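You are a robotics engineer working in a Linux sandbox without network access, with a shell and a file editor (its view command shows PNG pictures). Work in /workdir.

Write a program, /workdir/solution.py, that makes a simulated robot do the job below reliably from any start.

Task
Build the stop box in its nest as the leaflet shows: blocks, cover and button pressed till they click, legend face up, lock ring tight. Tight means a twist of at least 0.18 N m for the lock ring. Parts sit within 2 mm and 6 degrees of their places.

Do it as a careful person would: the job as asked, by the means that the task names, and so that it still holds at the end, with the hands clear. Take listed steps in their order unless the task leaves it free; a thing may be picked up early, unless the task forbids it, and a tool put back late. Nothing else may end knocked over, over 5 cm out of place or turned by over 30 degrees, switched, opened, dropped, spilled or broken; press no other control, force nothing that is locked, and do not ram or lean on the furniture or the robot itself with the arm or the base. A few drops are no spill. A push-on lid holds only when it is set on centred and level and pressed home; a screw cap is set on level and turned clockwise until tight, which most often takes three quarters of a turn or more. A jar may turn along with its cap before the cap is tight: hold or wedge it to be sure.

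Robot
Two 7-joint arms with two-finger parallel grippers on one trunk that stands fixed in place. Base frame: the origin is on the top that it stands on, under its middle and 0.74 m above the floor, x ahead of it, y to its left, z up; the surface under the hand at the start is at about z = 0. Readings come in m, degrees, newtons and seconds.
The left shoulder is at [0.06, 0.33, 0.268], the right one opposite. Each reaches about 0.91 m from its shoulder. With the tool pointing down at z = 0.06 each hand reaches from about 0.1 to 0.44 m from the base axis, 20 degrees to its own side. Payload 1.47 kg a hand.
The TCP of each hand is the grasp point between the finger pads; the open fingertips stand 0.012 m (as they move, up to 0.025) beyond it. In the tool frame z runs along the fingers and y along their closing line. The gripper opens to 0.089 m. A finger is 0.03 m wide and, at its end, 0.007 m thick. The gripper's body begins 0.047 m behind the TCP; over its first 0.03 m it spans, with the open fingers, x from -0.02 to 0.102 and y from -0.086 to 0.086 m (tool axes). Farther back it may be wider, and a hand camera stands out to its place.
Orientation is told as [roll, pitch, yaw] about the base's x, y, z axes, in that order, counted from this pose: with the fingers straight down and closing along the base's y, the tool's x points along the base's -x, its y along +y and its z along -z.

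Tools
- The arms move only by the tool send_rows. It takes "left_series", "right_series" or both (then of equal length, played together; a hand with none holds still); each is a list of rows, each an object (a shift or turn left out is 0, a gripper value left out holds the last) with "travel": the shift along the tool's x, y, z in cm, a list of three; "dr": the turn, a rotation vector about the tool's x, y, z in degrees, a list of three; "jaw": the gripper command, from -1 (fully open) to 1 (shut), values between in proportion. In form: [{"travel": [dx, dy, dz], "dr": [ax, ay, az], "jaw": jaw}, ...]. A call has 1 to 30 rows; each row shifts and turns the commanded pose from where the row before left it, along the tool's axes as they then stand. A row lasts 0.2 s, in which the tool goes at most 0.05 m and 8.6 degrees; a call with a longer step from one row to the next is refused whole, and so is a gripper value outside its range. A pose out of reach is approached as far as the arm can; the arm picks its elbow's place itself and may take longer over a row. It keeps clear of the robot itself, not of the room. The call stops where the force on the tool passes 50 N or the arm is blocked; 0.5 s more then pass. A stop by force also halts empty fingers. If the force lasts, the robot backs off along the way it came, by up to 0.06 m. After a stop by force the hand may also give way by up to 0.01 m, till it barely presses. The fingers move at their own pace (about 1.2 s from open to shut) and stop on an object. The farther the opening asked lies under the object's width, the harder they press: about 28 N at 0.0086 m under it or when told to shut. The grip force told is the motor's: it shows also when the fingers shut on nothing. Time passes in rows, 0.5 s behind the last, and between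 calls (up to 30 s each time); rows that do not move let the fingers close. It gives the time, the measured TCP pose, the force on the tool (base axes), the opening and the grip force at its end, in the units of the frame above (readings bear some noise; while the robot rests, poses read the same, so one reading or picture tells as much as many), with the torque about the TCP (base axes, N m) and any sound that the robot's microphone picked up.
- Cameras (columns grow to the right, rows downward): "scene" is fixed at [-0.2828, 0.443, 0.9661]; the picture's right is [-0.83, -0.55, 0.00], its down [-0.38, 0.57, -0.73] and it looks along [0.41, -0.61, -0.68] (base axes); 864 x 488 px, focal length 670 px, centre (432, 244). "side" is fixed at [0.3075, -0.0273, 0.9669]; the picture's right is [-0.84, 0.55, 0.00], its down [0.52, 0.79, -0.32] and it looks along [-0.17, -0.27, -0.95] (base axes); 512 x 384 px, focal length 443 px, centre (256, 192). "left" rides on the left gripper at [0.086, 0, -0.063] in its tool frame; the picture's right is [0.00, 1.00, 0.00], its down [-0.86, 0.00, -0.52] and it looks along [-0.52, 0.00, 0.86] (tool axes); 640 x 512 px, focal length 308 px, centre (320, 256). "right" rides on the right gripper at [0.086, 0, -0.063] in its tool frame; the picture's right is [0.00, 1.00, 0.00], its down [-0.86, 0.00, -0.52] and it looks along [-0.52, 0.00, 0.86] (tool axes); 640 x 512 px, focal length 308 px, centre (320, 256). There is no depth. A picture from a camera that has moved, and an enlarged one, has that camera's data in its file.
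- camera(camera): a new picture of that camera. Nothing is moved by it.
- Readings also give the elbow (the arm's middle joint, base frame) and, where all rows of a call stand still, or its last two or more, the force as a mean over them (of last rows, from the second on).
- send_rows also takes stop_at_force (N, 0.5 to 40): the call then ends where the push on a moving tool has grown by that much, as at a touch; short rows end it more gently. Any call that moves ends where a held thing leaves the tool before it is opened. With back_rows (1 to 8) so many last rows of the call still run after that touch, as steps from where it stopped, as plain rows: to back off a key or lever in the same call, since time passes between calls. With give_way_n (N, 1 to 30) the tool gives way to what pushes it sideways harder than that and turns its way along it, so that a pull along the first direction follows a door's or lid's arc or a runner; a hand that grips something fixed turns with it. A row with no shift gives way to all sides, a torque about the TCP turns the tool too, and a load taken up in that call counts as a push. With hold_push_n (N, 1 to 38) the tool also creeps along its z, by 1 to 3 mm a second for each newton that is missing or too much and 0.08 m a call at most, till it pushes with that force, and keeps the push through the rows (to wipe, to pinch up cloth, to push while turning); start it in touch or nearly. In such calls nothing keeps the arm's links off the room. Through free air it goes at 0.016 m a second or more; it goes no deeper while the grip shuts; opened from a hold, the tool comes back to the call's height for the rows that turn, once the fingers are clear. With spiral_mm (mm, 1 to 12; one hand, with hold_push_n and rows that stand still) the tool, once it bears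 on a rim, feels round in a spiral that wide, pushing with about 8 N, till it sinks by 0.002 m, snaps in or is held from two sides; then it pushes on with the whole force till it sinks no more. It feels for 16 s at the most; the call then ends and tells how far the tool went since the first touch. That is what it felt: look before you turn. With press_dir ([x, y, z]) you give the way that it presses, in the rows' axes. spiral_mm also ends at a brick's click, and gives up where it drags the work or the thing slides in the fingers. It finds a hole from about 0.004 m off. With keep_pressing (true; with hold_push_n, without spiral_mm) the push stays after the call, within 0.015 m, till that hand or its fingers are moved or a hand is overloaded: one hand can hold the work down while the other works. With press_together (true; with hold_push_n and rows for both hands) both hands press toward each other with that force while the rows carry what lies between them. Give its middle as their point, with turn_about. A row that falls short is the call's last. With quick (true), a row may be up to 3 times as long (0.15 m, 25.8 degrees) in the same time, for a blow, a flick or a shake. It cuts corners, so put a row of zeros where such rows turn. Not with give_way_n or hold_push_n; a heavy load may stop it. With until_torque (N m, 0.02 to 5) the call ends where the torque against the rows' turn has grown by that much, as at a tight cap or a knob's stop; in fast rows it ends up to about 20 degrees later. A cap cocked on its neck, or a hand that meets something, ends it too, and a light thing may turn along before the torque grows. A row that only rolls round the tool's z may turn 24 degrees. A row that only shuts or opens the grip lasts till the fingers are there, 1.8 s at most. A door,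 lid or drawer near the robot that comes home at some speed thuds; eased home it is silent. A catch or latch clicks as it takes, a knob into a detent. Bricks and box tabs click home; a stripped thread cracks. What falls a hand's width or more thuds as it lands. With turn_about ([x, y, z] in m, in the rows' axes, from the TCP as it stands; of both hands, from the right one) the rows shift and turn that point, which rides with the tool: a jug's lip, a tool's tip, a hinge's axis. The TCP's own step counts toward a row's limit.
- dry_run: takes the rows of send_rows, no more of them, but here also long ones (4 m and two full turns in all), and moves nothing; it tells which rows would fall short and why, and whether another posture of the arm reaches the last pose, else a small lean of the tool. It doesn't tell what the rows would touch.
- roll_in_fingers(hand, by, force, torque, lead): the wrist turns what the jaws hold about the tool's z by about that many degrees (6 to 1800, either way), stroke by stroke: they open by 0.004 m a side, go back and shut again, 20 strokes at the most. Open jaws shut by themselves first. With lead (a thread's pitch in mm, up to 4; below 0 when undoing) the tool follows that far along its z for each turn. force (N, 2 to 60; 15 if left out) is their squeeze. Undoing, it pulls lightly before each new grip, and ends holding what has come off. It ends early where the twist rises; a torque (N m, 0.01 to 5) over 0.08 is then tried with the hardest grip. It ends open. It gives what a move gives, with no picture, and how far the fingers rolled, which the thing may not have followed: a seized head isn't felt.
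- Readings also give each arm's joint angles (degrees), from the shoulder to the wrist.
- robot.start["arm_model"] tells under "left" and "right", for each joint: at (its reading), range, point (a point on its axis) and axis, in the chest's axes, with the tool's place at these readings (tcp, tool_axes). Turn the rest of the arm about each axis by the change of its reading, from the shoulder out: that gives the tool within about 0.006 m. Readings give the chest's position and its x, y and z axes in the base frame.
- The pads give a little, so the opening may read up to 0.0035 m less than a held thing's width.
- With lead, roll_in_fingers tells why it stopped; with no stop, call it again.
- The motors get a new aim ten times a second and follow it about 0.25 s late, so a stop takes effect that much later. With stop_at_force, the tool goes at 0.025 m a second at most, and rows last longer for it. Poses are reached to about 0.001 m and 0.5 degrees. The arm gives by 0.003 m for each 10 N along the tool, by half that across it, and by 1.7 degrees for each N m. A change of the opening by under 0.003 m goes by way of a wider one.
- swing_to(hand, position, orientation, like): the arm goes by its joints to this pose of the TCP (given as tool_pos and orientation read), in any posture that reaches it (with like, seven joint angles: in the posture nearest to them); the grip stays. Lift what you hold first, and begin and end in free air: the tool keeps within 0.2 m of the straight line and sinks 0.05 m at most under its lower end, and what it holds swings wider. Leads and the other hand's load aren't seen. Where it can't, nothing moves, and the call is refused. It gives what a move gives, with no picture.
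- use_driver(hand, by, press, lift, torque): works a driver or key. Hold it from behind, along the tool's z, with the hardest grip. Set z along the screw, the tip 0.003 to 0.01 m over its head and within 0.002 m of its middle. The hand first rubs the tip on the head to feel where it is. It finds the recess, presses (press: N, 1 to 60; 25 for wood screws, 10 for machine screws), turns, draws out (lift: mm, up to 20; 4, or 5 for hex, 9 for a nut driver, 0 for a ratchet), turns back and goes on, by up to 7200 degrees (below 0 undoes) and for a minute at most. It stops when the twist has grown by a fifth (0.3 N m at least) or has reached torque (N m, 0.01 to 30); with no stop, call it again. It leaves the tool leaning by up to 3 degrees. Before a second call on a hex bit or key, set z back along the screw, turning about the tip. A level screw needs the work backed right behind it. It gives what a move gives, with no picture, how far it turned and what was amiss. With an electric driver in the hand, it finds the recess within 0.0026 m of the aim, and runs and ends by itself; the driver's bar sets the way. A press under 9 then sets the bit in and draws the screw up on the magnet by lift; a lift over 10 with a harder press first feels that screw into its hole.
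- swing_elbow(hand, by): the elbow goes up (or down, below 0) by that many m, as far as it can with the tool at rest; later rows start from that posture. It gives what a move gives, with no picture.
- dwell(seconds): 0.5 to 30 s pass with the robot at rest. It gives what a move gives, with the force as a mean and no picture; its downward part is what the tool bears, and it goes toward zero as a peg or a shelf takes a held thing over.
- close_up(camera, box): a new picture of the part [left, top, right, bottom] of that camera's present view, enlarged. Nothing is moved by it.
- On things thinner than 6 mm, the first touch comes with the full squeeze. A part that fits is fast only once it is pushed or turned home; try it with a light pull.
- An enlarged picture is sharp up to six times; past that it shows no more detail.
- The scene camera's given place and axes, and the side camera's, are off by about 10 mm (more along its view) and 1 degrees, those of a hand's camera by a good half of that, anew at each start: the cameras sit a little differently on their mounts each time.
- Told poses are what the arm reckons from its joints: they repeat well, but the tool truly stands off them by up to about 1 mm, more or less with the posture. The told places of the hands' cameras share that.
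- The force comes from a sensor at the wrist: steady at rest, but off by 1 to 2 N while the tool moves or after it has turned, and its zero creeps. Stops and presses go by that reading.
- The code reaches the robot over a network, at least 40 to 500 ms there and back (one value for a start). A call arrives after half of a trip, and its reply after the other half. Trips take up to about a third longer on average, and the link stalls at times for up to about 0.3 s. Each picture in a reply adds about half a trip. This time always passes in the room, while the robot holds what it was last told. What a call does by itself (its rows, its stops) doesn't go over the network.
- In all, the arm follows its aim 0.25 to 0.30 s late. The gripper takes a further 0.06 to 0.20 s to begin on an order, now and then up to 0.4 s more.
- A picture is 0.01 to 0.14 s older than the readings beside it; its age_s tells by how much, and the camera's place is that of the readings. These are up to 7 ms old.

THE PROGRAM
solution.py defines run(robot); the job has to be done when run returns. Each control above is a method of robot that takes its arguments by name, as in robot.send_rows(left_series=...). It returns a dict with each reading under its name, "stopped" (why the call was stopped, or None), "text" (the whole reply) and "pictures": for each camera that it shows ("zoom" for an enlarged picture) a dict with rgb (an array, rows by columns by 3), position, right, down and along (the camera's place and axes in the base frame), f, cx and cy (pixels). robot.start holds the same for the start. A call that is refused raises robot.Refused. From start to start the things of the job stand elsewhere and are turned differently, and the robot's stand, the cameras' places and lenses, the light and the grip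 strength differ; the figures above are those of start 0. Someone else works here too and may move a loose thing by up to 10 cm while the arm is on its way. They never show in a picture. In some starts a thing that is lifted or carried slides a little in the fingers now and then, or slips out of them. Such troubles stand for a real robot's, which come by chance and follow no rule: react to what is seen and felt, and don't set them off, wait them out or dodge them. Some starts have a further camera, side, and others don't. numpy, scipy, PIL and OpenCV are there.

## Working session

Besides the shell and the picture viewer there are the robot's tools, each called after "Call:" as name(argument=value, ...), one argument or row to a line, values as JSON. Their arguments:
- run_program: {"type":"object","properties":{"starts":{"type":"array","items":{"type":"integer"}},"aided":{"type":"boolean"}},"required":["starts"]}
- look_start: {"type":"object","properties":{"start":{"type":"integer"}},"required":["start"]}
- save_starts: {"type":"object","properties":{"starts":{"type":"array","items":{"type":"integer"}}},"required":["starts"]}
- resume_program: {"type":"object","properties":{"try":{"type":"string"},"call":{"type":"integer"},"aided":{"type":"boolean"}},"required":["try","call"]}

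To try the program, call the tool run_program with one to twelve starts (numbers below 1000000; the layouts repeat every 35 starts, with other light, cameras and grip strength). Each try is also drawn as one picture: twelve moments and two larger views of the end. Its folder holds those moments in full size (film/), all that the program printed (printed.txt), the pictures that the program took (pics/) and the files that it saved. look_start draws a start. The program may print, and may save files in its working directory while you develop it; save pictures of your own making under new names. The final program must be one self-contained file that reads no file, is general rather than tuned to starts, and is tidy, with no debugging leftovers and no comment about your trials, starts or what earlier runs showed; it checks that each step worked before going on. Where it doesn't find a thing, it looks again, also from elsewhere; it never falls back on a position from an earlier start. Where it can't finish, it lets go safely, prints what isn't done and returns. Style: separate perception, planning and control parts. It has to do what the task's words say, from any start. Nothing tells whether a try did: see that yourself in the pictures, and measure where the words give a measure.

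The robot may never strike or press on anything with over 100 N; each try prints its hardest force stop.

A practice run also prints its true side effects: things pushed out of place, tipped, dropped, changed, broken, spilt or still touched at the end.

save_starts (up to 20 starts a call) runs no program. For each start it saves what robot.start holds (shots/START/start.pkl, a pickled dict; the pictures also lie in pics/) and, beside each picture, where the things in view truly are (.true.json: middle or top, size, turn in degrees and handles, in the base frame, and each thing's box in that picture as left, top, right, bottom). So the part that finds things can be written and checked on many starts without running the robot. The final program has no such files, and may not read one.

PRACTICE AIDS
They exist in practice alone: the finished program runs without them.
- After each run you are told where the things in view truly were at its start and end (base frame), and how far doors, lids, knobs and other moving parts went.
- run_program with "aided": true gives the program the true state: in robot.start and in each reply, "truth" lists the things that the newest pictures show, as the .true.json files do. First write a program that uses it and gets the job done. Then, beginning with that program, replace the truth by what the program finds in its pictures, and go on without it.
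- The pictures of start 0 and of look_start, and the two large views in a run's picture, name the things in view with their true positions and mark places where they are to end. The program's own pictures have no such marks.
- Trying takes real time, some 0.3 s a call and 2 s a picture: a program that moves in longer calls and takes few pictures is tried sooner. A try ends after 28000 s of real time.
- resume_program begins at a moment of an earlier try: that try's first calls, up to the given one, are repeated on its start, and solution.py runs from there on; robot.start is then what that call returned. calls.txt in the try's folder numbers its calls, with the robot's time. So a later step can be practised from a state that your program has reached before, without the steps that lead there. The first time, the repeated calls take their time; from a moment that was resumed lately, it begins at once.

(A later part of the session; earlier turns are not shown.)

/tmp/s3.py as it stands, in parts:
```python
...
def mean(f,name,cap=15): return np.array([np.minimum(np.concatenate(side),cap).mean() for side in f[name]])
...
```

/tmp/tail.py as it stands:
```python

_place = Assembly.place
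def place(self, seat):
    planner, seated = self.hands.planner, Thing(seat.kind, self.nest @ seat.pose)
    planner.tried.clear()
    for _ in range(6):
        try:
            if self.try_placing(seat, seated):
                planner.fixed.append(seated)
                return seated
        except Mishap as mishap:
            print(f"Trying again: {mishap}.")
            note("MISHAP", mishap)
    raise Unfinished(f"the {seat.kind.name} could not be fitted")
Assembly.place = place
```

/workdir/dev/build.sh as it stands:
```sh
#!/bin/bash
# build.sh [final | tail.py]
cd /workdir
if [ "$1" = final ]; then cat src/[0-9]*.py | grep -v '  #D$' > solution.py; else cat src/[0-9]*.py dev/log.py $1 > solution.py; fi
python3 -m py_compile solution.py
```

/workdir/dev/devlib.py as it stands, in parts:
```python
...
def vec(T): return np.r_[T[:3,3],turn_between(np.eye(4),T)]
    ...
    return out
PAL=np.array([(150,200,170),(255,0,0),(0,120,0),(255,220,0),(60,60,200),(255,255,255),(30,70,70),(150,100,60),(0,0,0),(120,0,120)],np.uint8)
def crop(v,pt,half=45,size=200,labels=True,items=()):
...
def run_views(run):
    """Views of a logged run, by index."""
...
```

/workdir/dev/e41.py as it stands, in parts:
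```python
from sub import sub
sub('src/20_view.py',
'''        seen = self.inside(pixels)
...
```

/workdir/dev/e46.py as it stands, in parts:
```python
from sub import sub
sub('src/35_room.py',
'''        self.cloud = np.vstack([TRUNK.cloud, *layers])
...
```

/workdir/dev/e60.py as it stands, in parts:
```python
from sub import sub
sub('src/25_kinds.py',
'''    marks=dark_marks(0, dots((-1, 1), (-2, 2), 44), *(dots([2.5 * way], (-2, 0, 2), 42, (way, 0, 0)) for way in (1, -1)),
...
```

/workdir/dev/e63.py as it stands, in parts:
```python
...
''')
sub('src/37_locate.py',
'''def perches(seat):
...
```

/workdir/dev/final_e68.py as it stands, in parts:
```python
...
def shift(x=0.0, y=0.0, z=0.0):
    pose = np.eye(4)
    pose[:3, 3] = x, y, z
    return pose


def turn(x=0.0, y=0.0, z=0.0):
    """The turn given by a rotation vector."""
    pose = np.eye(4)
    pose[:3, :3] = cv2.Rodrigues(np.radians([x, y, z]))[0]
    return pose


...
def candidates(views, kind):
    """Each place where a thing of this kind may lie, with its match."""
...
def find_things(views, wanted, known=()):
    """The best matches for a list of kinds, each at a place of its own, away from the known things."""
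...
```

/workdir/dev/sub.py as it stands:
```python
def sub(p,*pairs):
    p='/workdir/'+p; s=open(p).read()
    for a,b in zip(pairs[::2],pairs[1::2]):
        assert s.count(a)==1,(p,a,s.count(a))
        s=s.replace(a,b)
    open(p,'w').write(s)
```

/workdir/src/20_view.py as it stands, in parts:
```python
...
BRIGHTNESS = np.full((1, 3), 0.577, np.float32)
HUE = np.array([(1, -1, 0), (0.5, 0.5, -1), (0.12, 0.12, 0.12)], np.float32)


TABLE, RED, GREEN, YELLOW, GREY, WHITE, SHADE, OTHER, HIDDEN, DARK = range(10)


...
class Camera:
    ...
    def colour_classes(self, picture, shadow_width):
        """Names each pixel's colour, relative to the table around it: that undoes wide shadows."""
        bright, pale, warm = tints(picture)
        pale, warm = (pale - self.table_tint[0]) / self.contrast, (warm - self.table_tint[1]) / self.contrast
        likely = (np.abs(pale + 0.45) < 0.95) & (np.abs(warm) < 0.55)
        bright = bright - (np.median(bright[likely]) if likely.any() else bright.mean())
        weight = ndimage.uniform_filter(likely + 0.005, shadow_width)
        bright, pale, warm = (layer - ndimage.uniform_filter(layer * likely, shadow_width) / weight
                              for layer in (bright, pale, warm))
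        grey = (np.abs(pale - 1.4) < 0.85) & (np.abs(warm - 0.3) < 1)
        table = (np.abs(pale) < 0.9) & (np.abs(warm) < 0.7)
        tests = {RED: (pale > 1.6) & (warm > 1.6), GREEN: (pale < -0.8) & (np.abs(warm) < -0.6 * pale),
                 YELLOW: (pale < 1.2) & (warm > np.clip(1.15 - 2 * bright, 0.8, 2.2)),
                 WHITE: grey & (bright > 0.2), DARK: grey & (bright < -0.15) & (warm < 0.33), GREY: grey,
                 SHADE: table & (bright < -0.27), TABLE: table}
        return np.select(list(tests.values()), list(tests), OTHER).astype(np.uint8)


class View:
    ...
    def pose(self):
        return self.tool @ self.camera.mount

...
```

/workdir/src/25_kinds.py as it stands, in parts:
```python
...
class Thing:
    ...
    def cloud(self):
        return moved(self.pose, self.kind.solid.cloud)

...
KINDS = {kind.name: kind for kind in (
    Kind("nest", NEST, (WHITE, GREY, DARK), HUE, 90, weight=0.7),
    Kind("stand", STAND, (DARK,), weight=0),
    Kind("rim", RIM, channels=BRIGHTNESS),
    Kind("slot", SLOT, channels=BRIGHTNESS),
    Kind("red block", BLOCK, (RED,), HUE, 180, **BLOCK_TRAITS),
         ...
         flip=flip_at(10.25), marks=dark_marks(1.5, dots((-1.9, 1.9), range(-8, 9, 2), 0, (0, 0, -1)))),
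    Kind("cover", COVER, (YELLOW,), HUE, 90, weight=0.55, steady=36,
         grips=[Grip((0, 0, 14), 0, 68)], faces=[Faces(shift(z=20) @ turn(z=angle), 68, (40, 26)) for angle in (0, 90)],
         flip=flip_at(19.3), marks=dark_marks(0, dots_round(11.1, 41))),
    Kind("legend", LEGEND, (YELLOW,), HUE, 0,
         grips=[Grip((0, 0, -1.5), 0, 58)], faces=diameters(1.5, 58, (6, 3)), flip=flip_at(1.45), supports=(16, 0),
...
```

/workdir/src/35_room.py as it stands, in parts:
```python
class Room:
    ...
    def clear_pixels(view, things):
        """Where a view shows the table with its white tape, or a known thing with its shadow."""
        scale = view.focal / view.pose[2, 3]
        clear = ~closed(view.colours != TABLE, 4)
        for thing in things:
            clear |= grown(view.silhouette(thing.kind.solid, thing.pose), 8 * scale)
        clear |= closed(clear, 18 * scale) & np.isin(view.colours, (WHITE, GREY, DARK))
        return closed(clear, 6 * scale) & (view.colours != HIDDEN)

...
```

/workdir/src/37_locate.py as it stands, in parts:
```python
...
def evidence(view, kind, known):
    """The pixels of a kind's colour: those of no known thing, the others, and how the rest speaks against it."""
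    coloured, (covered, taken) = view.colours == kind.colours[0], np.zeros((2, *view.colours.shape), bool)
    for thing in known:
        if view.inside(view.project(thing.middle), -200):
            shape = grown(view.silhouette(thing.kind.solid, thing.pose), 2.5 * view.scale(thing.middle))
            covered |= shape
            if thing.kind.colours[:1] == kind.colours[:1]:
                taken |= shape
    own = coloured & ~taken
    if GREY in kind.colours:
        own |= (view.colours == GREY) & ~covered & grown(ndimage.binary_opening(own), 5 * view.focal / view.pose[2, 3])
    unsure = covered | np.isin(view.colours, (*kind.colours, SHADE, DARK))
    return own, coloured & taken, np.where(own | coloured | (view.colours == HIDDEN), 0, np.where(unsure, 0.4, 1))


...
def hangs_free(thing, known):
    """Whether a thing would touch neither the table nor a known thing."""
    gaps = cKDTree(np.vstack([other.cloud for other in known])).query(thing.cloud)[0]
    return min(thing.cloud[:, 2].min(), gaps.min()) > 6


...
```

View /tmp/o.png

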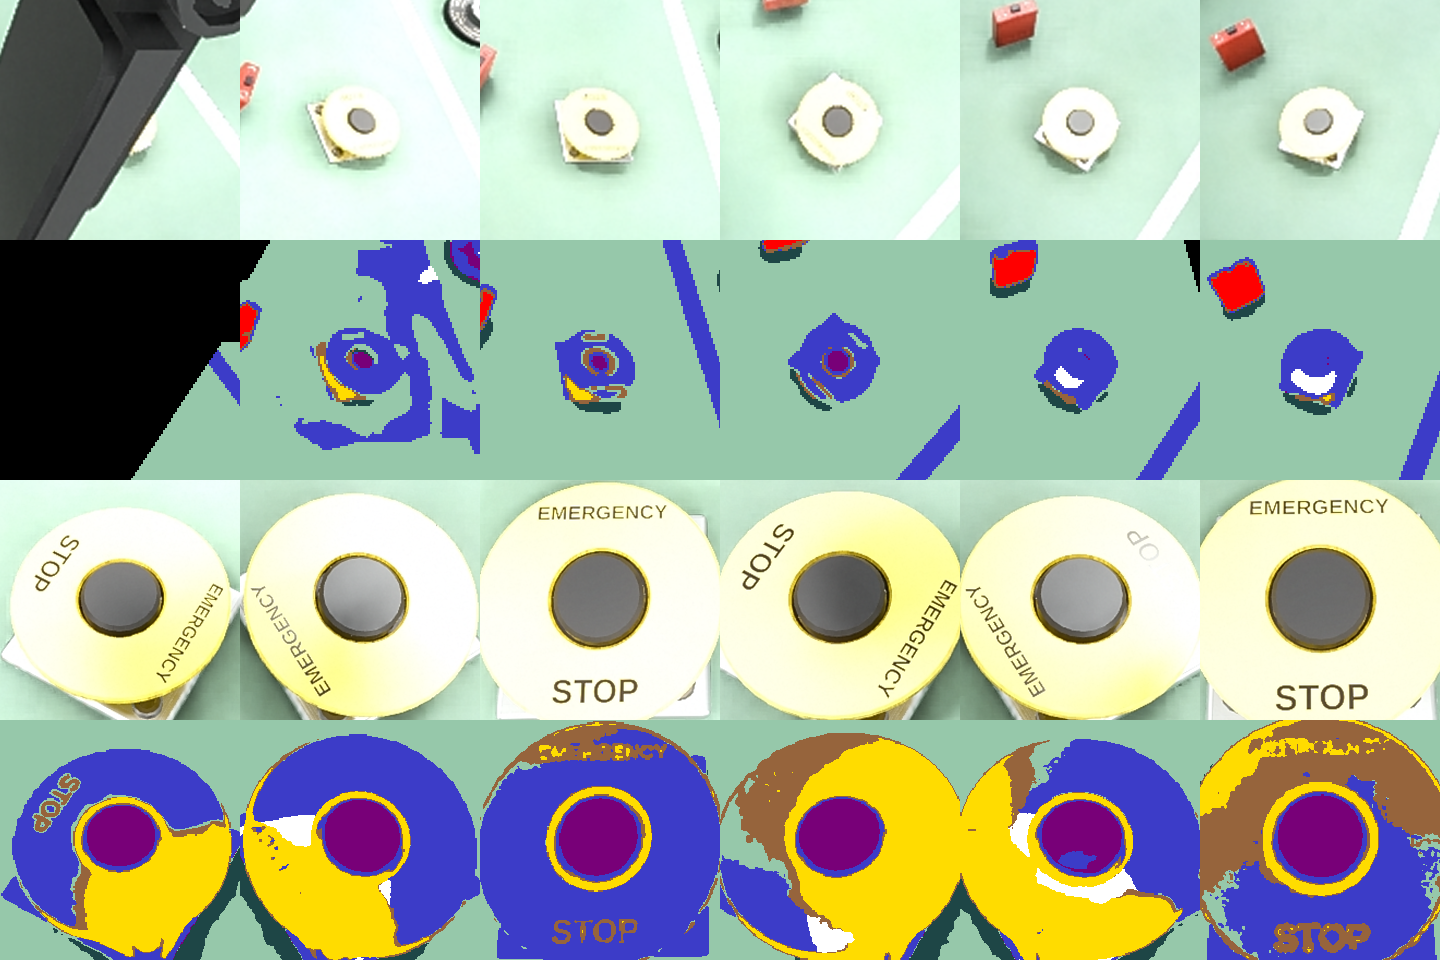

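```bash
cd /workdir && cat src/45_plan.py
```

```text
STATIONS = [hand_at(x, y, 380, side, tilt) for x, y, side, tilt in (
    (380, -480, -25, -19), (300, -400, -10, -12), (360, -230, 0, 0), (250, -150, 45, -19), (400, -50, 35, -19),
    (340, 60, 20, 0))]
MORE_STATIONS = [hand_at(x, y, 380, side, tilt) for x, y, side, tilt in (
    (200, 120, 70, -19), (340, -520, -20, 0), (200, -520, -60, -19))]
PARKING = {"left": hand_at(290, 523, 380, 40), "right": hand_at(290, -523, 380, -40)}
TILT_LIMITS = -72, 32  # beyond these the wrist or the camera would meet the table
LOWEST_TIP = 0.5


def in_work_area(point):
    return -30 < point[0] < 640 and -740 < point[1] < 400


def hand_boxes(opening, width=0, load=None):
    """The low and high corners of boxes that fill the hand's half of positive y, as it closes on a width."""
    tip, inner, outer = fingertip(width or opening), width / 2, opening / 2
    held = [moved(load.held, load.kind.solid.corners)] if load else []
    return np.array([((-15, inner, tip - 18), (15, outer + 7, tip)),
                     ((-17.5, inner, tip - 44), (17.5, outer + 13, tip - 18)),
                     ((-19, -40, -50), (19, outer + 26, tip - 44)),
                     ((-22, -60, -100), (22, max(outer + 42, 60), -47)),
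                     ((-42, -55, -330), (42, 55, -90)),
                     ((0, -22, -125), (104, 22, -55)),
                     ((100, -22, -125), (118, 22, -70))] + [(part.min(0), part.max(0)) for part in held], float)


def clearance(cloud, tool, boxes):
    """How far a cloud of points stays from the hand, up to 40; negative where it reaches in."""
    local = moved(inverse(tool), cloud)
    local[:, 1] = np.abs(local[:, 1])
    local = local[((local > boxes[:, 0].min(0) - 40) & (local < boxes[:, 1].max(0) + 40)).all(1), None]
    outside = np.maximum(boxes[:, 0] - local, local - boxes[:, 1])
    return np.min(np.linalg.norm(np.maximum(outside, 0), axis=2) + np.minimum(outside.max(2), 0), initial=40)


def lowest_corners(tool, boxes):
    return tool[2, 3] + (boxes * tool[2, :3] * (1, 0, 1)).min(1).sum(1) - boxes[:, 1, 1] * abs(tool[2, 1])


def lowest_of_hand(tool, width):
    """The height of the fingertips' lowest corner, or of the rest of the hand less a margin."""
    heights = lowest_corners(tool, hand_boxes(width + 4, width))
    return min(heights[0], heights[1] - 2, heights[2:].min() - 5)


def righting_tilt(held, otherwise=0.0):
    """The tilt of the hand that brings a held part nearest to upright, and the lean that is then left."""
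    x, y, z = held[:3, 2]
    wanted, middle = np.degrees(np.arctan2(-x, -z)), np.mean(TILT_LIMITS)
    tilt = np.clip(middle + wrap(wanted - middle) if abs(y) < 0.5 else otherwise, *TILT_LIMITS)
    return tilt, lean(hand_at(0, 0, 0, 0, tilt) @ held)


@dataclass(eq=False)
class Grasp:
    """How a hand takes a part. A final grasp lets it go straight into the box."""
    side: str
    tool: np.ndarray
    part: np.ndarray  # the pose of the part once the fingers have closed
    width: float
    opening: float
    final: bool
    merit: float

    def above(self, height):
        """The pose from which the fingers come down on both sides of the part."""
        across = self.tool[:3, 1]
        way = UP - across * across[2]
        return shift(*way * height / way[2]) @ self.tool

    @cached_property
    def hover(self):
        """Where the hand waits over the part. A tilted one is drawn back toward its wrist."""
        back = -self.tool[:3, 2]
        return shift(*70 * back) @ self.above(HOVER - 70 * back[2])

    def resembles(self, other):
        return self.side == other.side and self.width == other.width and self.final == other.final \
            and distance(self.tool, other.tool) < 15 and angle_between(self.tool, other.tool) < 12

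    def repeats(self, other):
        """Whether two grasps do the same to a part that lies the same way up, wherever that is."""
        return self.width == other.width and abs(lean(self.part) - lean(other.part)) < 10 \
            and abs(lean(self.tool) - lean(other.tool)) < 5


class Load:
    """A part in a hand. held is its pose in the tool's frame; the fingers centre it as they close."""

    def __init__(self, thing, grasp, tool, width):
        self.kind, self.grasp, self.width = thing.kind, grasp, width
        self.held = shift(*moved(inverse(tool), grasp.tool[:3, 3]) * (1, 0, 1)) @ inverse(grasp.tool) @ grasp.part
        self.as_taken = self.held
        self.upright = lean(thing.pose) < 4

    @property
    def askew(self):
        """Whether the part has swung or slid so far that the fingers would not fit beside it in the box."""
        slide = moved(self.held @ inverse(self.as_taken), (0, 0, fingertip(self.width) - 6))
        note("ASKEW", self.kind.name, "%.1f" % angle_between(self.held, self.as_taken), slide)  #D
        return angle_between(self.held, self.as_taken) > 8 or abs(slide[0]) > 3.5

    def tool_for(self, pose):
        return pose @ inverse(self.held)

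    def lowered(self, spot, side):
        """The tool's pose that sets the part down on a spot, as near to upright as it can."""
        tool = hand_at(0, 0, 0, side, righting_tilt(self.held)[0])
        part = Thing(self.kind, tool @ self.held)
        bottom = min(part.cloud[:, 2].min(), lowest_of_hand(tool, self.grasp.width) - 1)
        return shift(*spot - part.middle[:2], -bottom) @ tool


def final_grasps(thing):
    if lean(thing.pose) < 4:
        for (rank, grip), part in product(enumerate(thing.kind.grips), thing.kind.alike(thing.pose)):
            tool = part @ grip.tool
            tool = shift(z=max(0, LOWEST_TIP - lowest_of_hand(tool, grip.width))) @ tool
            yield Grasp("right", tool, thing.pose, grip.width, grip.width + 15, True, 16 - 4 * rank)


def slope(direction):
    return np.degrees(np.arcsin(np.clip(direction[2], -1, 1)))


def nudges(thing, faces):
    """Turns that the fingers can give a part as they close on two faces: none, on the spot, or toward upright."""
    yield np.zeros(3)
    if thing.kind.period:
        yield from np.outer((20, -20), UP)
        across = (thing.pose @ faces.frame)[:3, 1]
        if 6 < abs(slope(across)) < 30:
            yield slope(across) * np.cross(UP, across) / np.hypot(*across[:2])


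def moving_grasps(thing, faces, nudge):
    """Grasps by which a part can be carried to the open table, and be turned upright on the way."""
    thing = Thing(thing.kind, shift(*thing.middle) @ turn(*nudge) @ shift(*-thing.middle) @ thing.pose)
    frame = thing.pose @ faces.frame
    for across, tilt in product((frame[:3, 1], -frame[:3, 1]), (0, 15, -15, 31, -30, -45, -62)):
        if abs(slope(across)) < 50:
            side = np.degrees(np.arctan2(across[1], across[0])) + 90
            tool = shift(*frame[:3, 3]) @ turn(z=side) @ turn(x=-slope(across)) @ hand_at(0, 0, 0, 0, tilt)
            tilt_down, lean_left = righting_tilt(inverse(tool) @ thing.pose)
            merit = -0.2 * abs(tilt) - 0.1 * abs(tilt_down) - 0.2 * abs(slope(across)) - np.abs(nudge) @ (1, 1, 2) \
                - 0.4 * lean_left - 2 * np.clip(lean_left - thing.kind.steady, 0, 10)
            for placed, hold in finger_places(thing, faces, tool, tilt_down):
                for side, margin in product(("right", "left"), (20,) if nudge.any() else (16, 8)):
                    yield Grasp(side, placed, thing.pose, faces.width, faces.width + margin, False,
                                merit - 15 * (1 - hold) - 20 * (side == "left") - 0.75 * (16 - margin))


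def finger_places(thing, faces, centred, tilt_down):
    """Shifts of a tool from the middle of two faces that keep it off the table, with how well each one holds."""
    points, tip = moved(inverse(centred) @ thing.pose, faces.points), fingertip(faces.width)
    put_down = hand_at(0, 0, 0, 0, tilt_down)
    put_down[2, 3] = -moved(put_down @ inverse(centred) @ thing.pose, thing.kind.solid.corners)[:, 2].min()
    spare = [(lowest_of_hand(tool, faces.width) - least, tool[2])
             for tool, least in ((centred, LOWEST_TIP), (put_down, -2 if thing.kind.thin else 2))]
    for x in (0, 7, -7, 13, -13, 19, -19):
        deepest = min(14 - tip, *((height + x * up[0]) / -up[2] for height, up in spare))
        for z in deepest - np.array([0, 3, 8, 14, 20]):
            behind_tip = z + tip - points[:, 2]
            depth = np.min([14.5 - np.abs(points[:, 0] - x), behind_tip + 1, 34 - behind_tip], axis=0)
            hold = np.mean(np.clip(depth / 3, 0, 1)) * max(1, np.prod(faces.size) / 250)
            if hold > 0.12:
                yield centred @ shift(x, 0, z), np.sqrt(min(hold, 1)) - 0.005 * abs(x)


class Planner:
    """Chooses grasps, free places on the table, viewpoints and routes among the things and the room."""

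    def __init__(self, chains):
        self.chains = chains
        self.room = Room([], [])
        self.fixed, self.loose = [], []
        self.tried = []  # grasps that did not bring the present part into the box

    def from_box(self, point):
        return apart(point, self.fixed[0].middle)

    def in_box(self, thing, below):
        """Whether a part lies between the walls of the box, with its top below that height."""
        return self.from_box(thing.middle) < 25 and thing.cloud[:, 2].max() < below

    def obstacles(self, without=None, around=None):
        things = [thing for thing in self.fixed + self.loose if thing is not without]
        cloud = np.vstack([self.room.cloud, *(thing.cloud for thing in things)])
        return cloud if around is None else cloud[np.linalg.norm(cloud[:, :2] - around[:2], axis=1) < 300]

    def winding(self, side, tool):
        wound = abs(wrap(self.chains[side].bearing(tool) - heading(tool)))
        return 0.01 * wound + 0.3 * max(wound - 130, 0)

    def awkwardness(self, side, tool, boxes, cloud):
        """Lack of room round the hand counts most, then a wrist that is wound up."""
        if self.room.buries(moved(tool, boxes.mean(1))):
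            return np.inf
        room = clearance(cloud, tool, boxes)
        return max(20 - room, 0) + 2 * max(4 - room, 0) + 6 * max(-room, 0) + self.winding(side, tool)

    def grasps(self, thing, goal=None, earlier=None):
        """Grasps of a part, the best first; the next one is for when the arm does not reach the last.

        goal is the pose that the part has to take, if it may not be turned otherwise. With an earlier grasp they
        are for the same arm, and one like it is preferred.
        """
        cloud, grasps = self.obstacles(thing, thing.middle), list(final_grasps(thing))
        for faces in thing.kind.faces:
            for nudge in nudges(thing, faces):
                grasps += moving_grasps(thing, faces, nudge)
        queue = [(-grasp.merit - 6 * bool(earlier and grasp.resembles(earlier)), index, False)
                 for index, grasp in enumerate(grasps) if not earlier or grasp.side == earlier.side]
        heapq.heapify(queue)
        barred = []
        while queue:
            cost, index, weighed = heapq.heappop(queue)
            grasp = grasps[index]
            chain = self.chains[grasp.side]
            out = apart(grasp.tool[:3, 3], chain.foot)
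            if any(out < other_out + 4 and grasp.resembles(other) for other, other_out in barred):
                continue
            if not weighed:
                boxes = hand_boxes(grasp.opening, grasp.width)
                cost += max(self.awkwardness(grasp.side, tool, boxes, cloud) for tool in (grasp.tool, grasp.hover))
                cost += sum(32 * grasp.resembles(other) + 8 * grasp.repeats(other) for other in self.tried)
                if grasp.final and goal is not None:
                    cost += self.winding(grasp.side, goal @ inverse(thing.pose) @ grasp.tool)
                if cost < np.inf:
                    heapq.heappush(queue, (cost, index, True))
                continue
            barred.append((grasp, out))
            if chain.reaches(grasp.tool, grasp.hover):
                grasp.cost = cost  #D
                yield grasp

    def drag(self, thing):
        """Where the shut fingers press on a part that is hemmed in, and the level shift that gives it most room."""
        own, cloud = thing.cloud, self.obstacles(thing, thing.middle)
        walls = cKDTree(cloud[cloud[:, 2] > thing.middle[2], :2])
        way = max(product(range(-16, 17), repeat=2),
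                  key=lambda way: np.log(np.minimum(walls.query(own[:, :2] + way)[0], 14) + 0.1).mean())
        tools = [hand_at(*thing.middle[:2], own[:, 2].max() + fingertip(0), side) for side in range(0, 360, 15)]
        tool = min(tools, key=lambda tool: self.awkwardness("right", tool, hand_boxes(0), cloud))
        return Grasp("right", tool, thing.pose, 0, 0, False, 0), way

    def hindrance(self, part, width, cloud):
        """How awkward it would be to right a part that is set down like this; it tips the way that it leans."""
        if lean(part.pose) < part.kind.steady:
            return 0
        toward = np.degrees(np.arctan2(part.pose[1, 2], part.pose[0, 2]))
        tool = hand_at(*part.middle[:2], 35, toward, 20) @ shift(x=15)
        return min(self.awkwardness("right", tool, hand_boxes(width + 16, width), cloud), 60)

    def places(self, side, load, near):
        """Poses of the tool that set a held part down where the right hand can take it again, the best first."""
        cloud, boxes = self.obstacles(), hand_boxes(load.grasp.opening, load.grasp.width)
        spots = self.room.cells[::2, ::2].reshape(-1, 2)
        reach = np.linalg.norm(spots - self.chains["right"].foot, axis=1)
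        spots = spots[(reach > 250) & (reach < 520) & (spots[:, 0] > 180)]
        room = np.minimum(cKDTree(cloud[:, :2]).query(spots)[0],
                          cKDTree(cloud[cloud[:, 2] > 90, :2]).query(spots)[0] - 40)
        merits = np.minimum(room, 85) - 0.05 * np.linalg.norm(spots - near[:2, 3], axis=1)
        for grasp in self.tried[:-1]:
            merits -= 15 * (np.linalg.norm(spots - grasp.tool[:2, 3], axis=1) < 60)
        options = []
        for spot in spots[np.argsort(-merits)[:200:5]]:
            close, tools = self.obstacles(around=spot), [load.lowered(spot, angle) for angle in range(0, 360, 20)]
            costs = [self.awkwardness(side, tool, boxes, close)
                     + self.hindrance(Thing(load.kind, tool @ load.held), load.width, close) / 2 for tool in tools]
            for cost, index in sorted(zip(costs, range(len(tools)))):
                if cost < np.inf and self.chains[side].reaches(tools[index]):
                    if cost < 8:
                        yield tools[index]
                    else:
                        options.append((cost, tools[index]))
                    break
        yield from (tool for _, tool in sorted(options, key=SCORE)[:3])
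        yield load.grasp.tool

    def viewpoints(self, point, away, count):
        """Poses from which the right hand looks at a point from different sides, about that far away if it can."""
        cloud, boxes, options = self.obstacles(around=point), hand_boxes(FULL_GAP), []
        stands = (0, -8), (60, 0), (120, -25), (140, 25), (220, -40), (220, 40)  # how much farther, and the tilt
        for (more, tilt), side in product(stands, range(0, 360, 30)):
            tool = hand_at(*point, side, tilt) @ shift(z=-away - more)
            cost = self.awkwardness("right", tool, boxes, cloud)
            if cost < 10 and self.chains["right"].posture(tool) is not None and self.chains["right"].reaches(tool):
                sight = (tool @ CAMERA_MOUNT)[:3, 3] - point
                options.append((cost + 0.05 * more, tool, sight / np.linalg.norm(sight)))

        def merit(choice):
            spread = min(np.linalg.norm(first[2] - second[2]) for first, second in combinations(choice, 2))
            return 50 * min(spread, 0.6) - np.mean([option[0] for option in choice])

        best = max(combinations(sorted(options, key=SCORE)[:40], count), key=merit, default=options)
        return sorted((option[1] for option in best),
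                      key=lambda tool: wrap(heading(tool) - self.chains["right"].bearing(tool)))

    def route(self, side, start, joints, goal, boxes, heights):
        """The pose to rise to from the start, where the arm has these joint angles, and postures to swing through.

        They lead to above the goal, as low as the things allow; they step aside from a tall one before the hand
        turns, and cut a wide arc short. There are none if the hand would reach deeper into the map than at the ends.
        """
        chain, cloud, options = self.chains[side], self.obstacles(), []

        def aside(pose):
            ways = pose[:2, 3] - cloud[cloud[:, 2] > min(pose[2, 3], 250), :2]
            way = ways[np.linalg.norm(ways, axis=1).argmin()]
            return shift(*90 * way / (np.linalg.norm(way) + 1e-6)) @ pose

        def effort(height, detours, cut):
            return height + 120 * len(detours) + 150 * cut

        for way in sorted(product(heights, ((), (0,), (1,), (0, 1)), (False, True)), key=lambda way: effort(*way)):
            height, detours, cut = way
            ends = [at_height(pose, max(height, pose[2, 3])) for pose in (start, goal)]
            postures = [chain.posture(pose) for pose in (ends[0], *(aside(ends[end]) for end in detours), ends[1])]
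            if distance(ends[0], start) < (60 if postures[0] is None else 3):
                postures[0] = joints
            if any(posture is None for posture in postures):
                continue
            if cut:
                leg = detours.count(0)
                postures[leg + 1:leg + 1] = chain.chord(*postures[leg:leg + 2])
            tools = [chain.forward(posture)[0] for a, b in zip(postures, postures[1:])
                     for posture in np.linspace(a, b, 2 + int(np.abs(b - a).max() / 4))]
            lowest = np.min([lowest_corners(tool, boxes) for tool in tools])
            if lowest < 50:
                continue
            tall = cloud[cloud[:, 2] > lowest - 30]
            rooms = [clearance(tall, tool, boxes) for tool in tools]
            at_ends, route = min(rooms[0], rooms[-1]) - 4, (ends[0], postures[1:])
            if min(rooms) >= np.clip(at_ends, 2, 25):
                return route
            if min(rooms) >= min(at_ends, 2):
                options.append((min(rooms) + np.minimum(rooms, 0).sum() - 0.01 * effort(*way), route))
        note("TIGHT ROUTE", len(options), max(options, key=SCORE, default=(0, None))[0])  #D
        return max(options, key=SCORE, default=(0, (start, [])))[1]
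```

```bash
cd /workdir && cat src/50_arm.py; cat dev/lint.py; cat dev/sumup.sh
```

```text
# ======================================================================================
# Control: one arm with its gripper and camera
# ======================================================================================

class Arm:
    """Speaks to the robot for one arm, and keeps track of the pose that it was last told."""

    def __init__(self, robot, side, readings):
        self.robot, self.side, self.readings = robot, side, readings
        chest = shift(*np.multiply(robot.start["chest position"], 1000))
        chest[:3, :3] = np.transpose(robot.start["chest axes"])
        self.chain = Chain(robot.start["arm_model"][side], chest)
        self.camera = Camera()
        self.aim = self.pose
        self.sounds = []

    def reading(self, name):
        return self.readings[f"{self.side}_{name}"]

    @property
    def pose(self):
        pose = shift(*np.multiply(self.reading("tool_pos"), 1000))
        pose[:3, :3] = Rotation.from_euler("xyz", self.reading("orientation"), degrees=True).as_matrix()
        return pose @ POINT_DOWN

    @property
    def gap(self):
        return self.reading("finger_gap") * 1000

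    @property
    def joints(self):
        return np.array(self.reading("joint angles"))

    @property
    def elbow_lean(self):
        return abs(self.joints[2])

    @property
    def twist(self):
        """The torque that resists a clockwise turn, seen from above."""
        return self.reading("torque")[2]

    def call(self, control, **arguments):
        reply = getattr(self.robot, control)(**arguments)
        self.readings.update(reply)
        for heard in re.findall(r"^heard: (.*)", reply["text"], re.MULTILINE):
            self.sounds += heard.split(", ")
        log_call(self, control, arguments, reply)  #D
        return reply

    def send(self, rows, **options):
        return self.call("send_rows", **{f"{self.side}_series": rows}, **options)

    def rows(self, poses, step, swing):
        """Rows that lead from the aim through these poses, each within a step and a swing."""
        rows, here = [], self.aim
        for goal in poses:
            start = here
            count = int(np.ceil(max(distance(here, goal) / step, angle_between(here, goal) / swing, 1e-6)))
            for i in range(count):
                there = blend(start, goal, (i + 1) / count)
                travel, rotation = moved(inverse(here), there[:3, 3]).round(1), turn_between(here, there).round(1)
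                rows.append({"travel": (travel / 10).tolist(), "dr": rotation.tolist()})
                here = here @ shift(*travel) @ turn(*rotation)
        return rows

    def follow(self, *poses, step=25.0, swing=8.0, gap=None, **options):
        """Moves through poses in straight lines and tells whether the last one was reached."""
        rows = self.rows(poses, step, swing)
        if gap is not None:
            rows[0]["jaw"] = self.jaw(gap)
        return self.play(rows, **options) and self.arrived(poses[-1])

    def play(self, rows, **options):
        """Sends any number of rows and tells whether they ran to their end."""
        for first in range(0, len(rows), 30):
            if self.send(rows[first:first + 30], **options)["stopped"]:
                self.aim = self.pose
                return False
        for row in rows:
            self.aim = self.aim @ shift(*np.multiply(row["travel"], 10)) @ turn(*row["dr"])
        return True

    def roll(self, angle, swing, sink=0.0, **options):
        """Turns about the tool's axis, clockwise from above, by a swing to a row; tells whether it got there."""
        row = {"travel": [0, 0, sink / 10], "dr": [0, 0, float(np.copysign(swing, angle))]}
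        return self.play([row] * round(abs(angle) / swing), **options)

    def swing(self, joints, halvings=2):
        """Goes to a posture by the joints, in halves if the arc is too wide; tells whether it got there."""
        pose = self.chain.forward(joints)[0]
        angles = Rotation.from_matrix((pose @ POINT_DOWN)[:3, :3]).as_euler("xyz", degrees=True)
        try:
            self.call("swing_to", hand=self.side, position=(pose[:3, 3] / 1000).tolist(),
                      orientation=angles.tolist(), like=joints.tolist())
        except self.robot.Refused:
            note("refused", halvings, vec(pose), joints)  #D
            return halvings > 0 and all(self.swing(half, halvings - 1) for half in ((self.joints + joints) / 2, joints))
        self.aim = pose
        return self.arrived(pose)

    def arrived(self, pose):
        there = distance(self.pose, pose) < 2.5 and angle_between(self.pose, pose) < 2
        if not there:
            self.aim = self.pose
        return there

    def dry_run(self, *poses):
        return self.robot.dry_run(**{f"{self.side}_series": self.rows(poses, 1000, 170)})["text"]

    def can_follow(self, *poses):
        """Whether the tool gets through poses in straight lines."""
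        return "fall short" not in self.dry_run(*poses)

    def can_reach(self, pose):
        """Whether the tool gets to a pose in any posture."""
        return "no clear posture" not in self.dry_run(pose)

    @staticmethod
    def jaw(gap):
        return float(np.clip(1 - 2 * gap / FULL_GAP, -1, 1))

    def set_gap(self, gap):
        self.send([{"jaw": self.jaw(gap)}])

    def weigh(self):
        """The downward force on the tool at rest."""
        self.call("dwell", seconds=1)
        return -self.reading("contact_force")[2]

    def look(self, around=None, radius=0.0):
        """A picture from the hand's camera: its whole view, or enlarged round a point."""
        if around is None:
            picture = self.call("camera", camera=self.side)["pictures"][self.side]
        else:
            picture = self.call("close_up", camera=self.side, box=self.frame(around, radius))["pictures"]["zoom"]
        left, _, right = np.linalg.svd(np.column_stack([picture[axis] for axis in ("right", "down", "along")]))
        tool = self.pose
        tool[:3, :3] = left @ right @ CAMERA_MOUNT[:3, :3].T
        log_view(self, picture, tool)  #D
        return View(picture, tool, self.gap, self.camera)

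    def frame(self, point, radius):
        """The box of the camera's view that holds a ball."""
        told = self.robot.start["pictures"][self.side]
        size = np.array(told["rgb"].shape[1::-1])
        x, y, depth = moved(inverse(self.pose @ self.camera.mount), point)
        depth = max(depth, 30.0)
        half = np.minimum(size / size[1] * told["f"] * radius / depth, size / 2)
        middle = np.clip((told["cx"] + told["f"] * x / depth, told["cy"] + told["f"] * y / depth), half, size - half)
        return [int(round(limit)) for limit in (*(middle - half), *(middle + half))]


import ast, re, sys, collections
src = open('/workdir/solution.py').read(); tree = ast.parse(src); lines = src.split('\n')
words = collections.Counter(re.findall(r'\w+', src))
for n in ast.walk(tree):
    if isinstance(n, (ast.FunctionDef, ast.ClassDef)) and words[n.name] < 2 and not n.name.startswith('__'): print('unused def', n.name)
    if isinstance(n, (ast.Import, ast.ImportFrom)):
        for a in n.names:
            if words[a.asname or a.name] < 2: print('unused import', a.name)
    if isinstance(n, ast.Attribute) and isinstance(n.ctx, ast.Store) and words[n.attr] < 2: print('unused attr', n.attr)
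    if isinstance(n, ast.FunctionDef):
        st = {m.id for m in ast.walk(n) if isinstance(m, ast.Name) and isinstance(m.ctx, ast.Store)} | {a.arg for a in n.args.args}
        ld = {m.id for m in ast.walk(n) if isinstance(m, ast.Name) and isinstance(m.ctx, ast.Load)}
        for v in st - ld - {'_', 'self'}: print('unused local', n.name, v)
top = {t.id for n in tree.body if isinstance(n, ast.Assign) for m in n.targets for t in ast.walk(m) if isinstance(t, ast.Name)}
for v in top:
    if words[v] < 2: print('unused const', v)
defs = top | {n.name for n in tree.body if isinstance(n, (ast.FunctionDef, ast.ClassDef))}
for n in ast.walk(tree):
    if isinstance(n, ast.FunctionDef):
        st = {m.id for m in ast.walk(n) if isinstance(m, ast.Name) and isinstance(m.ctx, ast.Store)} | {a.arg for a in n.args.args}
        for v in st & defs: print('shadow', n.name, v)
import builtins
known = defs | set(dir(builtins)) | {a.asname or a.name for n in ast.walk(tree) if isinstance(n, (ast.Import, ast.ImportFrom)) for a in n.names}
known |= {m.id for m in ast.walk(tree) if isinstance(m, ast.Name) and isinstance(m.ctx, ast.Store)} | {m.arg for m in ast.walk(tree) if isinstance(m, ast.arg)} | {m.name for m in ast.walk(tree) if isinstance(m, (ast.FunctionDef, ast.ExceptHandler))}
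for m in ast.walk(tree):
    if isinstance(m, ast.Name) and m.id not in known: print('undefined', m.id, m.lineno)
for i, l in enumerate(lines):
    if len(l) > 120: print('long', i + 1)
    if l != l.rstrip(): print('trailing', i + 1)
    if l.startswith('# ====') and i and not lines[i - 1].startswith('#') and (lines[i-1], lines[i-2], lines[i-3] == '') != ('', '', False): print('section spacing', i + 1)
    if l == '' and lines[i-1] == '' and lines[i-2] == '' and i > 2: print('3 blanks', i + 1)
print(len(lines), 'lines')
#!/bin/bash
for d in /workdir/runs/$1*; do f=$d/log.txt; echo $(basename $d) snaps $(grep -o "heard:.*" $f | grep -o snap | wc -l) pops $(grep -o "heard:.*" $f | grep -o pop | wc -l) other $(grep -o "heard: [a-z, ]*" $f | grep -v "snap\|pop" | sed 's/ stopped.*//; s/heard: //' | sort | uniq -c | tr -s ' \n' ' ') "| presses" $(grep -A200 "^STEP button" $f | grep -c "^press") "| aside" $(grep -c "^PUT ASIDE" $f) "|" $(grep "^tighten" $f) $(grep -c Traceback $f); done
```

```bash
cd /workdir/dev && cat > e70.py <<'E'
from sub import sub
sub('src/20_view.py',
'''0.12, 0.12, 0.12)], np.float32)


TABLE, RED, GREEN, YELLOW, GREY, WHITE, SHADE, OTHER, HIDDEN, DARK = range(10)
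''','''0.12, 0.12, 0.12)], np.float32)
TABLE, RED, GREEN, YELLOW, GREY, WHITE, SHADE, OTHER, HIDDEN, DARK, GLARE = range(11)
''',
'''        bright = bright - (np.median(bright[likely]) if likely.any() else bright.mean())
''','''        exposure = np.median(bright[likely]) if likely.any() else bright.mean()
        glare = (picture[..., :2].min(2) > 250) & (exposure > np.log(215))  # then yellow burns out like white
        bright = bright - exposure
''',
'''(warm > np.clip(1.15 - 2 * bright, 0.8, 2.2)),
''','''(warm > np.clip(1.15 - 2 * bright, 0.8, 2.2)), GLARE: glare,
''')
sub('src/25_kinds.py',
'(WHITE, GREY, DARK), HUE','(WHITE, GREY, DARK, GLARE), HUE',
'COVER, (YELLOW,)','COVER, (YELLOW, GLARE)',
'LEGEND, (YELLOW,)','LEGEND, (YELLOW, GLARE)')
sub('src/35_room.py','(WHITE, GREY, DARK))','(WHITE, GREY, DARK, GLARE))')
sub('src/37_locate.py',
'''    unsure = covered |''','''    if GLARE in kind.colours:
        own |= (view.colours == GLARE) & ~covered
    unsure = covered |''',
'''    """Whether a thing would touch neither the table nor a known thing."""
    gaps = cKDTree(np.vstack([other.cloud for other in known])).query(thing.cloud)[0]
    return min(thing.cloud[:, 2].min(), gaps.min()) > 6
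''','''    """Whether a thing would touch neither a level on which it may be laid out nor a known thing."""
    gaps = cKDTree(np.vstack([other.cloud for other in known])).query(thing.cloud)[0]
    return min(*(abs(thing.cloud[:, 2].min() - level) for level in thing.kind.supports), gaps.min()) > 6
''')
E
PYTHONPATH=.:$PYTHONPATH python3 e70.py
sed -i 's/(0,0,0),(120,0,120)\],np.uint8)/(0,0,0),(120,0,120),(255,160,255)],np.uint8)/' devlib.py
cat > /tmp/v.py <<'E'
from devlib import *
V,get=run_views('078_start275')
views=[get(i) for i in range(6)]
cam=views[0].camera
for v in views: v.camera=cam
cv2.imwrite('/tmp/o.png',np.vstack([np.hstack([np.vstack([v.rgb,PAL[v.colours]])[::2,::2] for v in views[k:k+3]]) for k in (0,3)])[...,::-1])
kinds=[KINDS[n] for n in ["red block", "green block", "red block", "gland", "cover", "legend", "ring", "button"]]
nest=shift(232.63,-364.66,0)@turn(z=-90)
for t in find_things(views,kinds,[Thing(KINDS['nest'],nest)]): print(t.kind.name,vec(t.pose),t.score)
for k in ('nest','cover','legend'):
    print(k,[(round(s,2),t.pose[:3,3]) for s,t in candidates(views,KINDS[k])])
for t in V[0]['truth']: print(t['name'],t['centre'])
E
PYTHONPATH=.:$PYTHONPATH python3 /tmp/v.py
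```

```text
red block [ 218.71 -147.85    0.      0.      0.     51.  ] 0.6606360592716545
green block [405.66 -88.76   0.     0.     0.   159.  ] 0.8563102820922165
red block [  78.39 -159.37    0.      0.      0.    141.  ] 0.7031405716979817
gland [ 282.13 -198.44    0.      0.      0.    -63.  ] 0.8390306864892754
cover [ 187.31 -517.95    0.      0.      0.     72.  ] 0.7996348090081272
legend [258.65 -60.86  16.     0.     0.     0.  ] 0.745545632232508
ring [ 329.54 -456.42    0.      0.      0.      0.  ] 0.7044188922622169
button [ 163.71 -245.94    0.      0.      0.      0.  ] 0.9459668614599057
nest [(np.float64(0.94), array([ 231.69, -364.09,    0.  ])), (np.float64(0.52), array([468.65, 122.97,   0.  ])), (np.float64(0.67), array([223.75, 217.72,   0.  ])), (np.float64(0.56), array([ 85.16, 314.86,   0.  ])), (np.float64(0.94), array([ 232.1 , -363.51,    0.  ])), (np.float64(0.57), array([  91.65, -673.37,    0.  ])), (np.float64(0.67), array([  57.6 , -329.42,    0.  ])), (np.float64(0.59), array([454.53, 139.61,   0.  ])), (np.float64(0.62), array([  62.59, -318.89,    0.  ])), (np.float64(0.6), array([  80.26, -702.34,    0.  ]))]
cover [(np.float64(0.8), array([ 187.31, -517.95,    0.  ])), (np.float64(0.68), array([ 186.79, -516.19,    0.  ])), (np.float64(0.8), array([ 187.56, -518.03,    0.  ]))]
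legend [(np.float64(0.75), array([258.65, -60.86,  16.  ])), (np.float64(0.69), array([253.8 , -58.34,  -0.  ])), (np.float64(0.69), array([254.86, -58.12,  -0.  ]))]
cable gland [0.286, -0.21, 0.01]
legend plate [0.258, -0.06, 0.018]
stop box cover [0.188, -0.518, 0.031]
lock ring [0.329, -0.456, 0.005]
mushroom button [0.164, -0.247, 0.014]
red contact block [0.076, -0.161, 0.022]
green contact block [0.404, -0.089, 0.022]
red contact block [0.218, -0.149, 0.022]
leaflet [0.501, -0.393, 0.133]
stop box base [0.233, -0.365, 0.021]
joint cover [0.223, 0.225, 0.083]
safety goggles [0.418, -0.88, 0.257]
leaflet [0.522, 0.295, 0.133]
```

View /tmp/o.png

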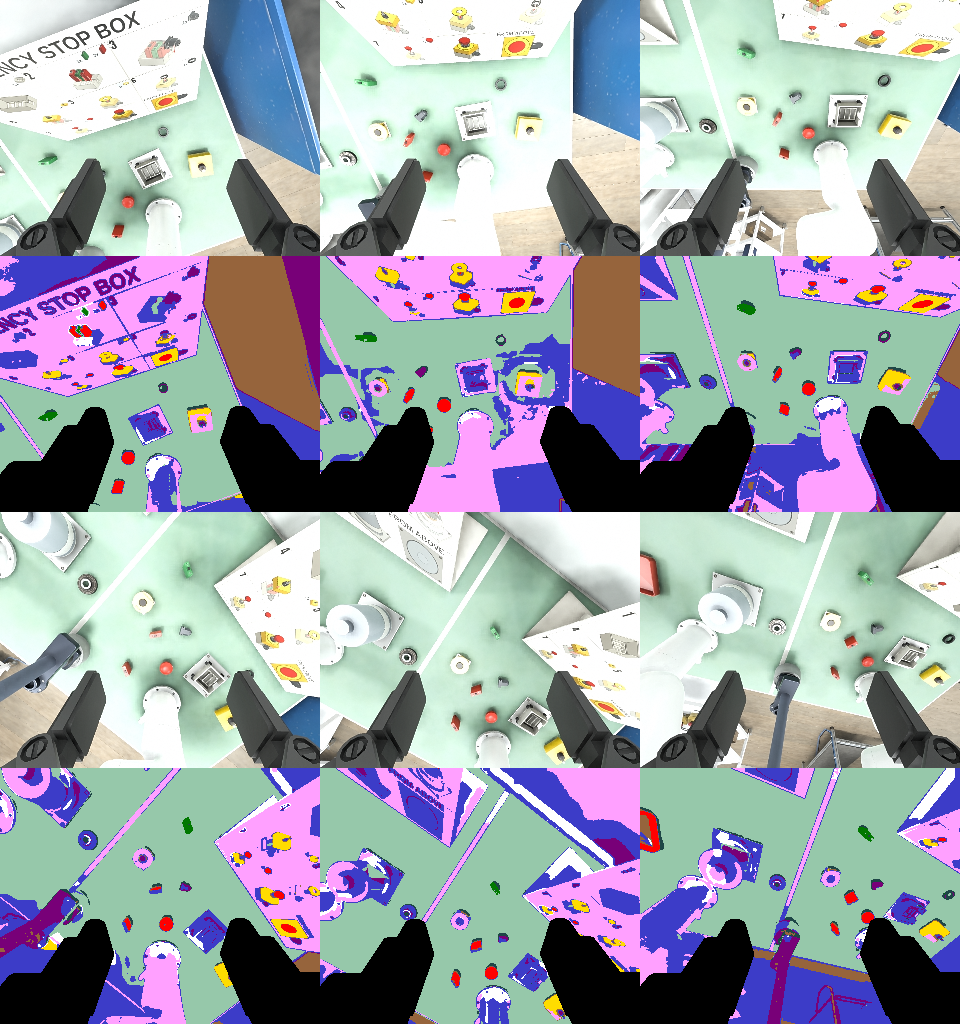

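```bash
cd /workdir && dev/build.sh final && python3 dev/lint.py; sed -n 1578,1592p solution.py; dev/build.sh
```

```text
unused def run
section spacing 1602
2404 lines
            height, detours, cut = way
            ends = [at_height(pose, max(height, pose[2, 3])) for pose in (start, goal)]
            postures = [chain.posture(pose) for pose in (ends[0], *(aside(ends[end]) for end in detours), ends[1])]
            if distance(ends[0], start) < (60 if postures[0] is None else 3):
                postures[0] = joints
            if any(posture is None for posture in postures):
                continue
            if cut:
                leg = detours.count(0)
                postures[leg + 1:leg + 1] = chain.chord(*postures[leg:leg + 2])
            tools = [chain.forward(posture)[0] for a, b in zip(postures, postures[1:])
                     for posture in np.linspace(a, b, 2 + int(np.abs(b - a).max() / 4))]
            lowest = np.min([lowest_corners(tool, boxes) for tool in tools])
            if lowest < 50:
                continue
```

```bash
cd /workdir && printf '\n\n' >> src/45_plan.py && tail -c 120 src/45_plan.py | cat -A | tail -4; dev/build.sh final && python3 dev/lint.py; dev/build.sh
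```

```text
        return max(options, key=SCORE, default=(0, (start, [])))[1]$
$
$
$
unused def run
3 blanks 1603
section spacing 1604
2406 lines
```

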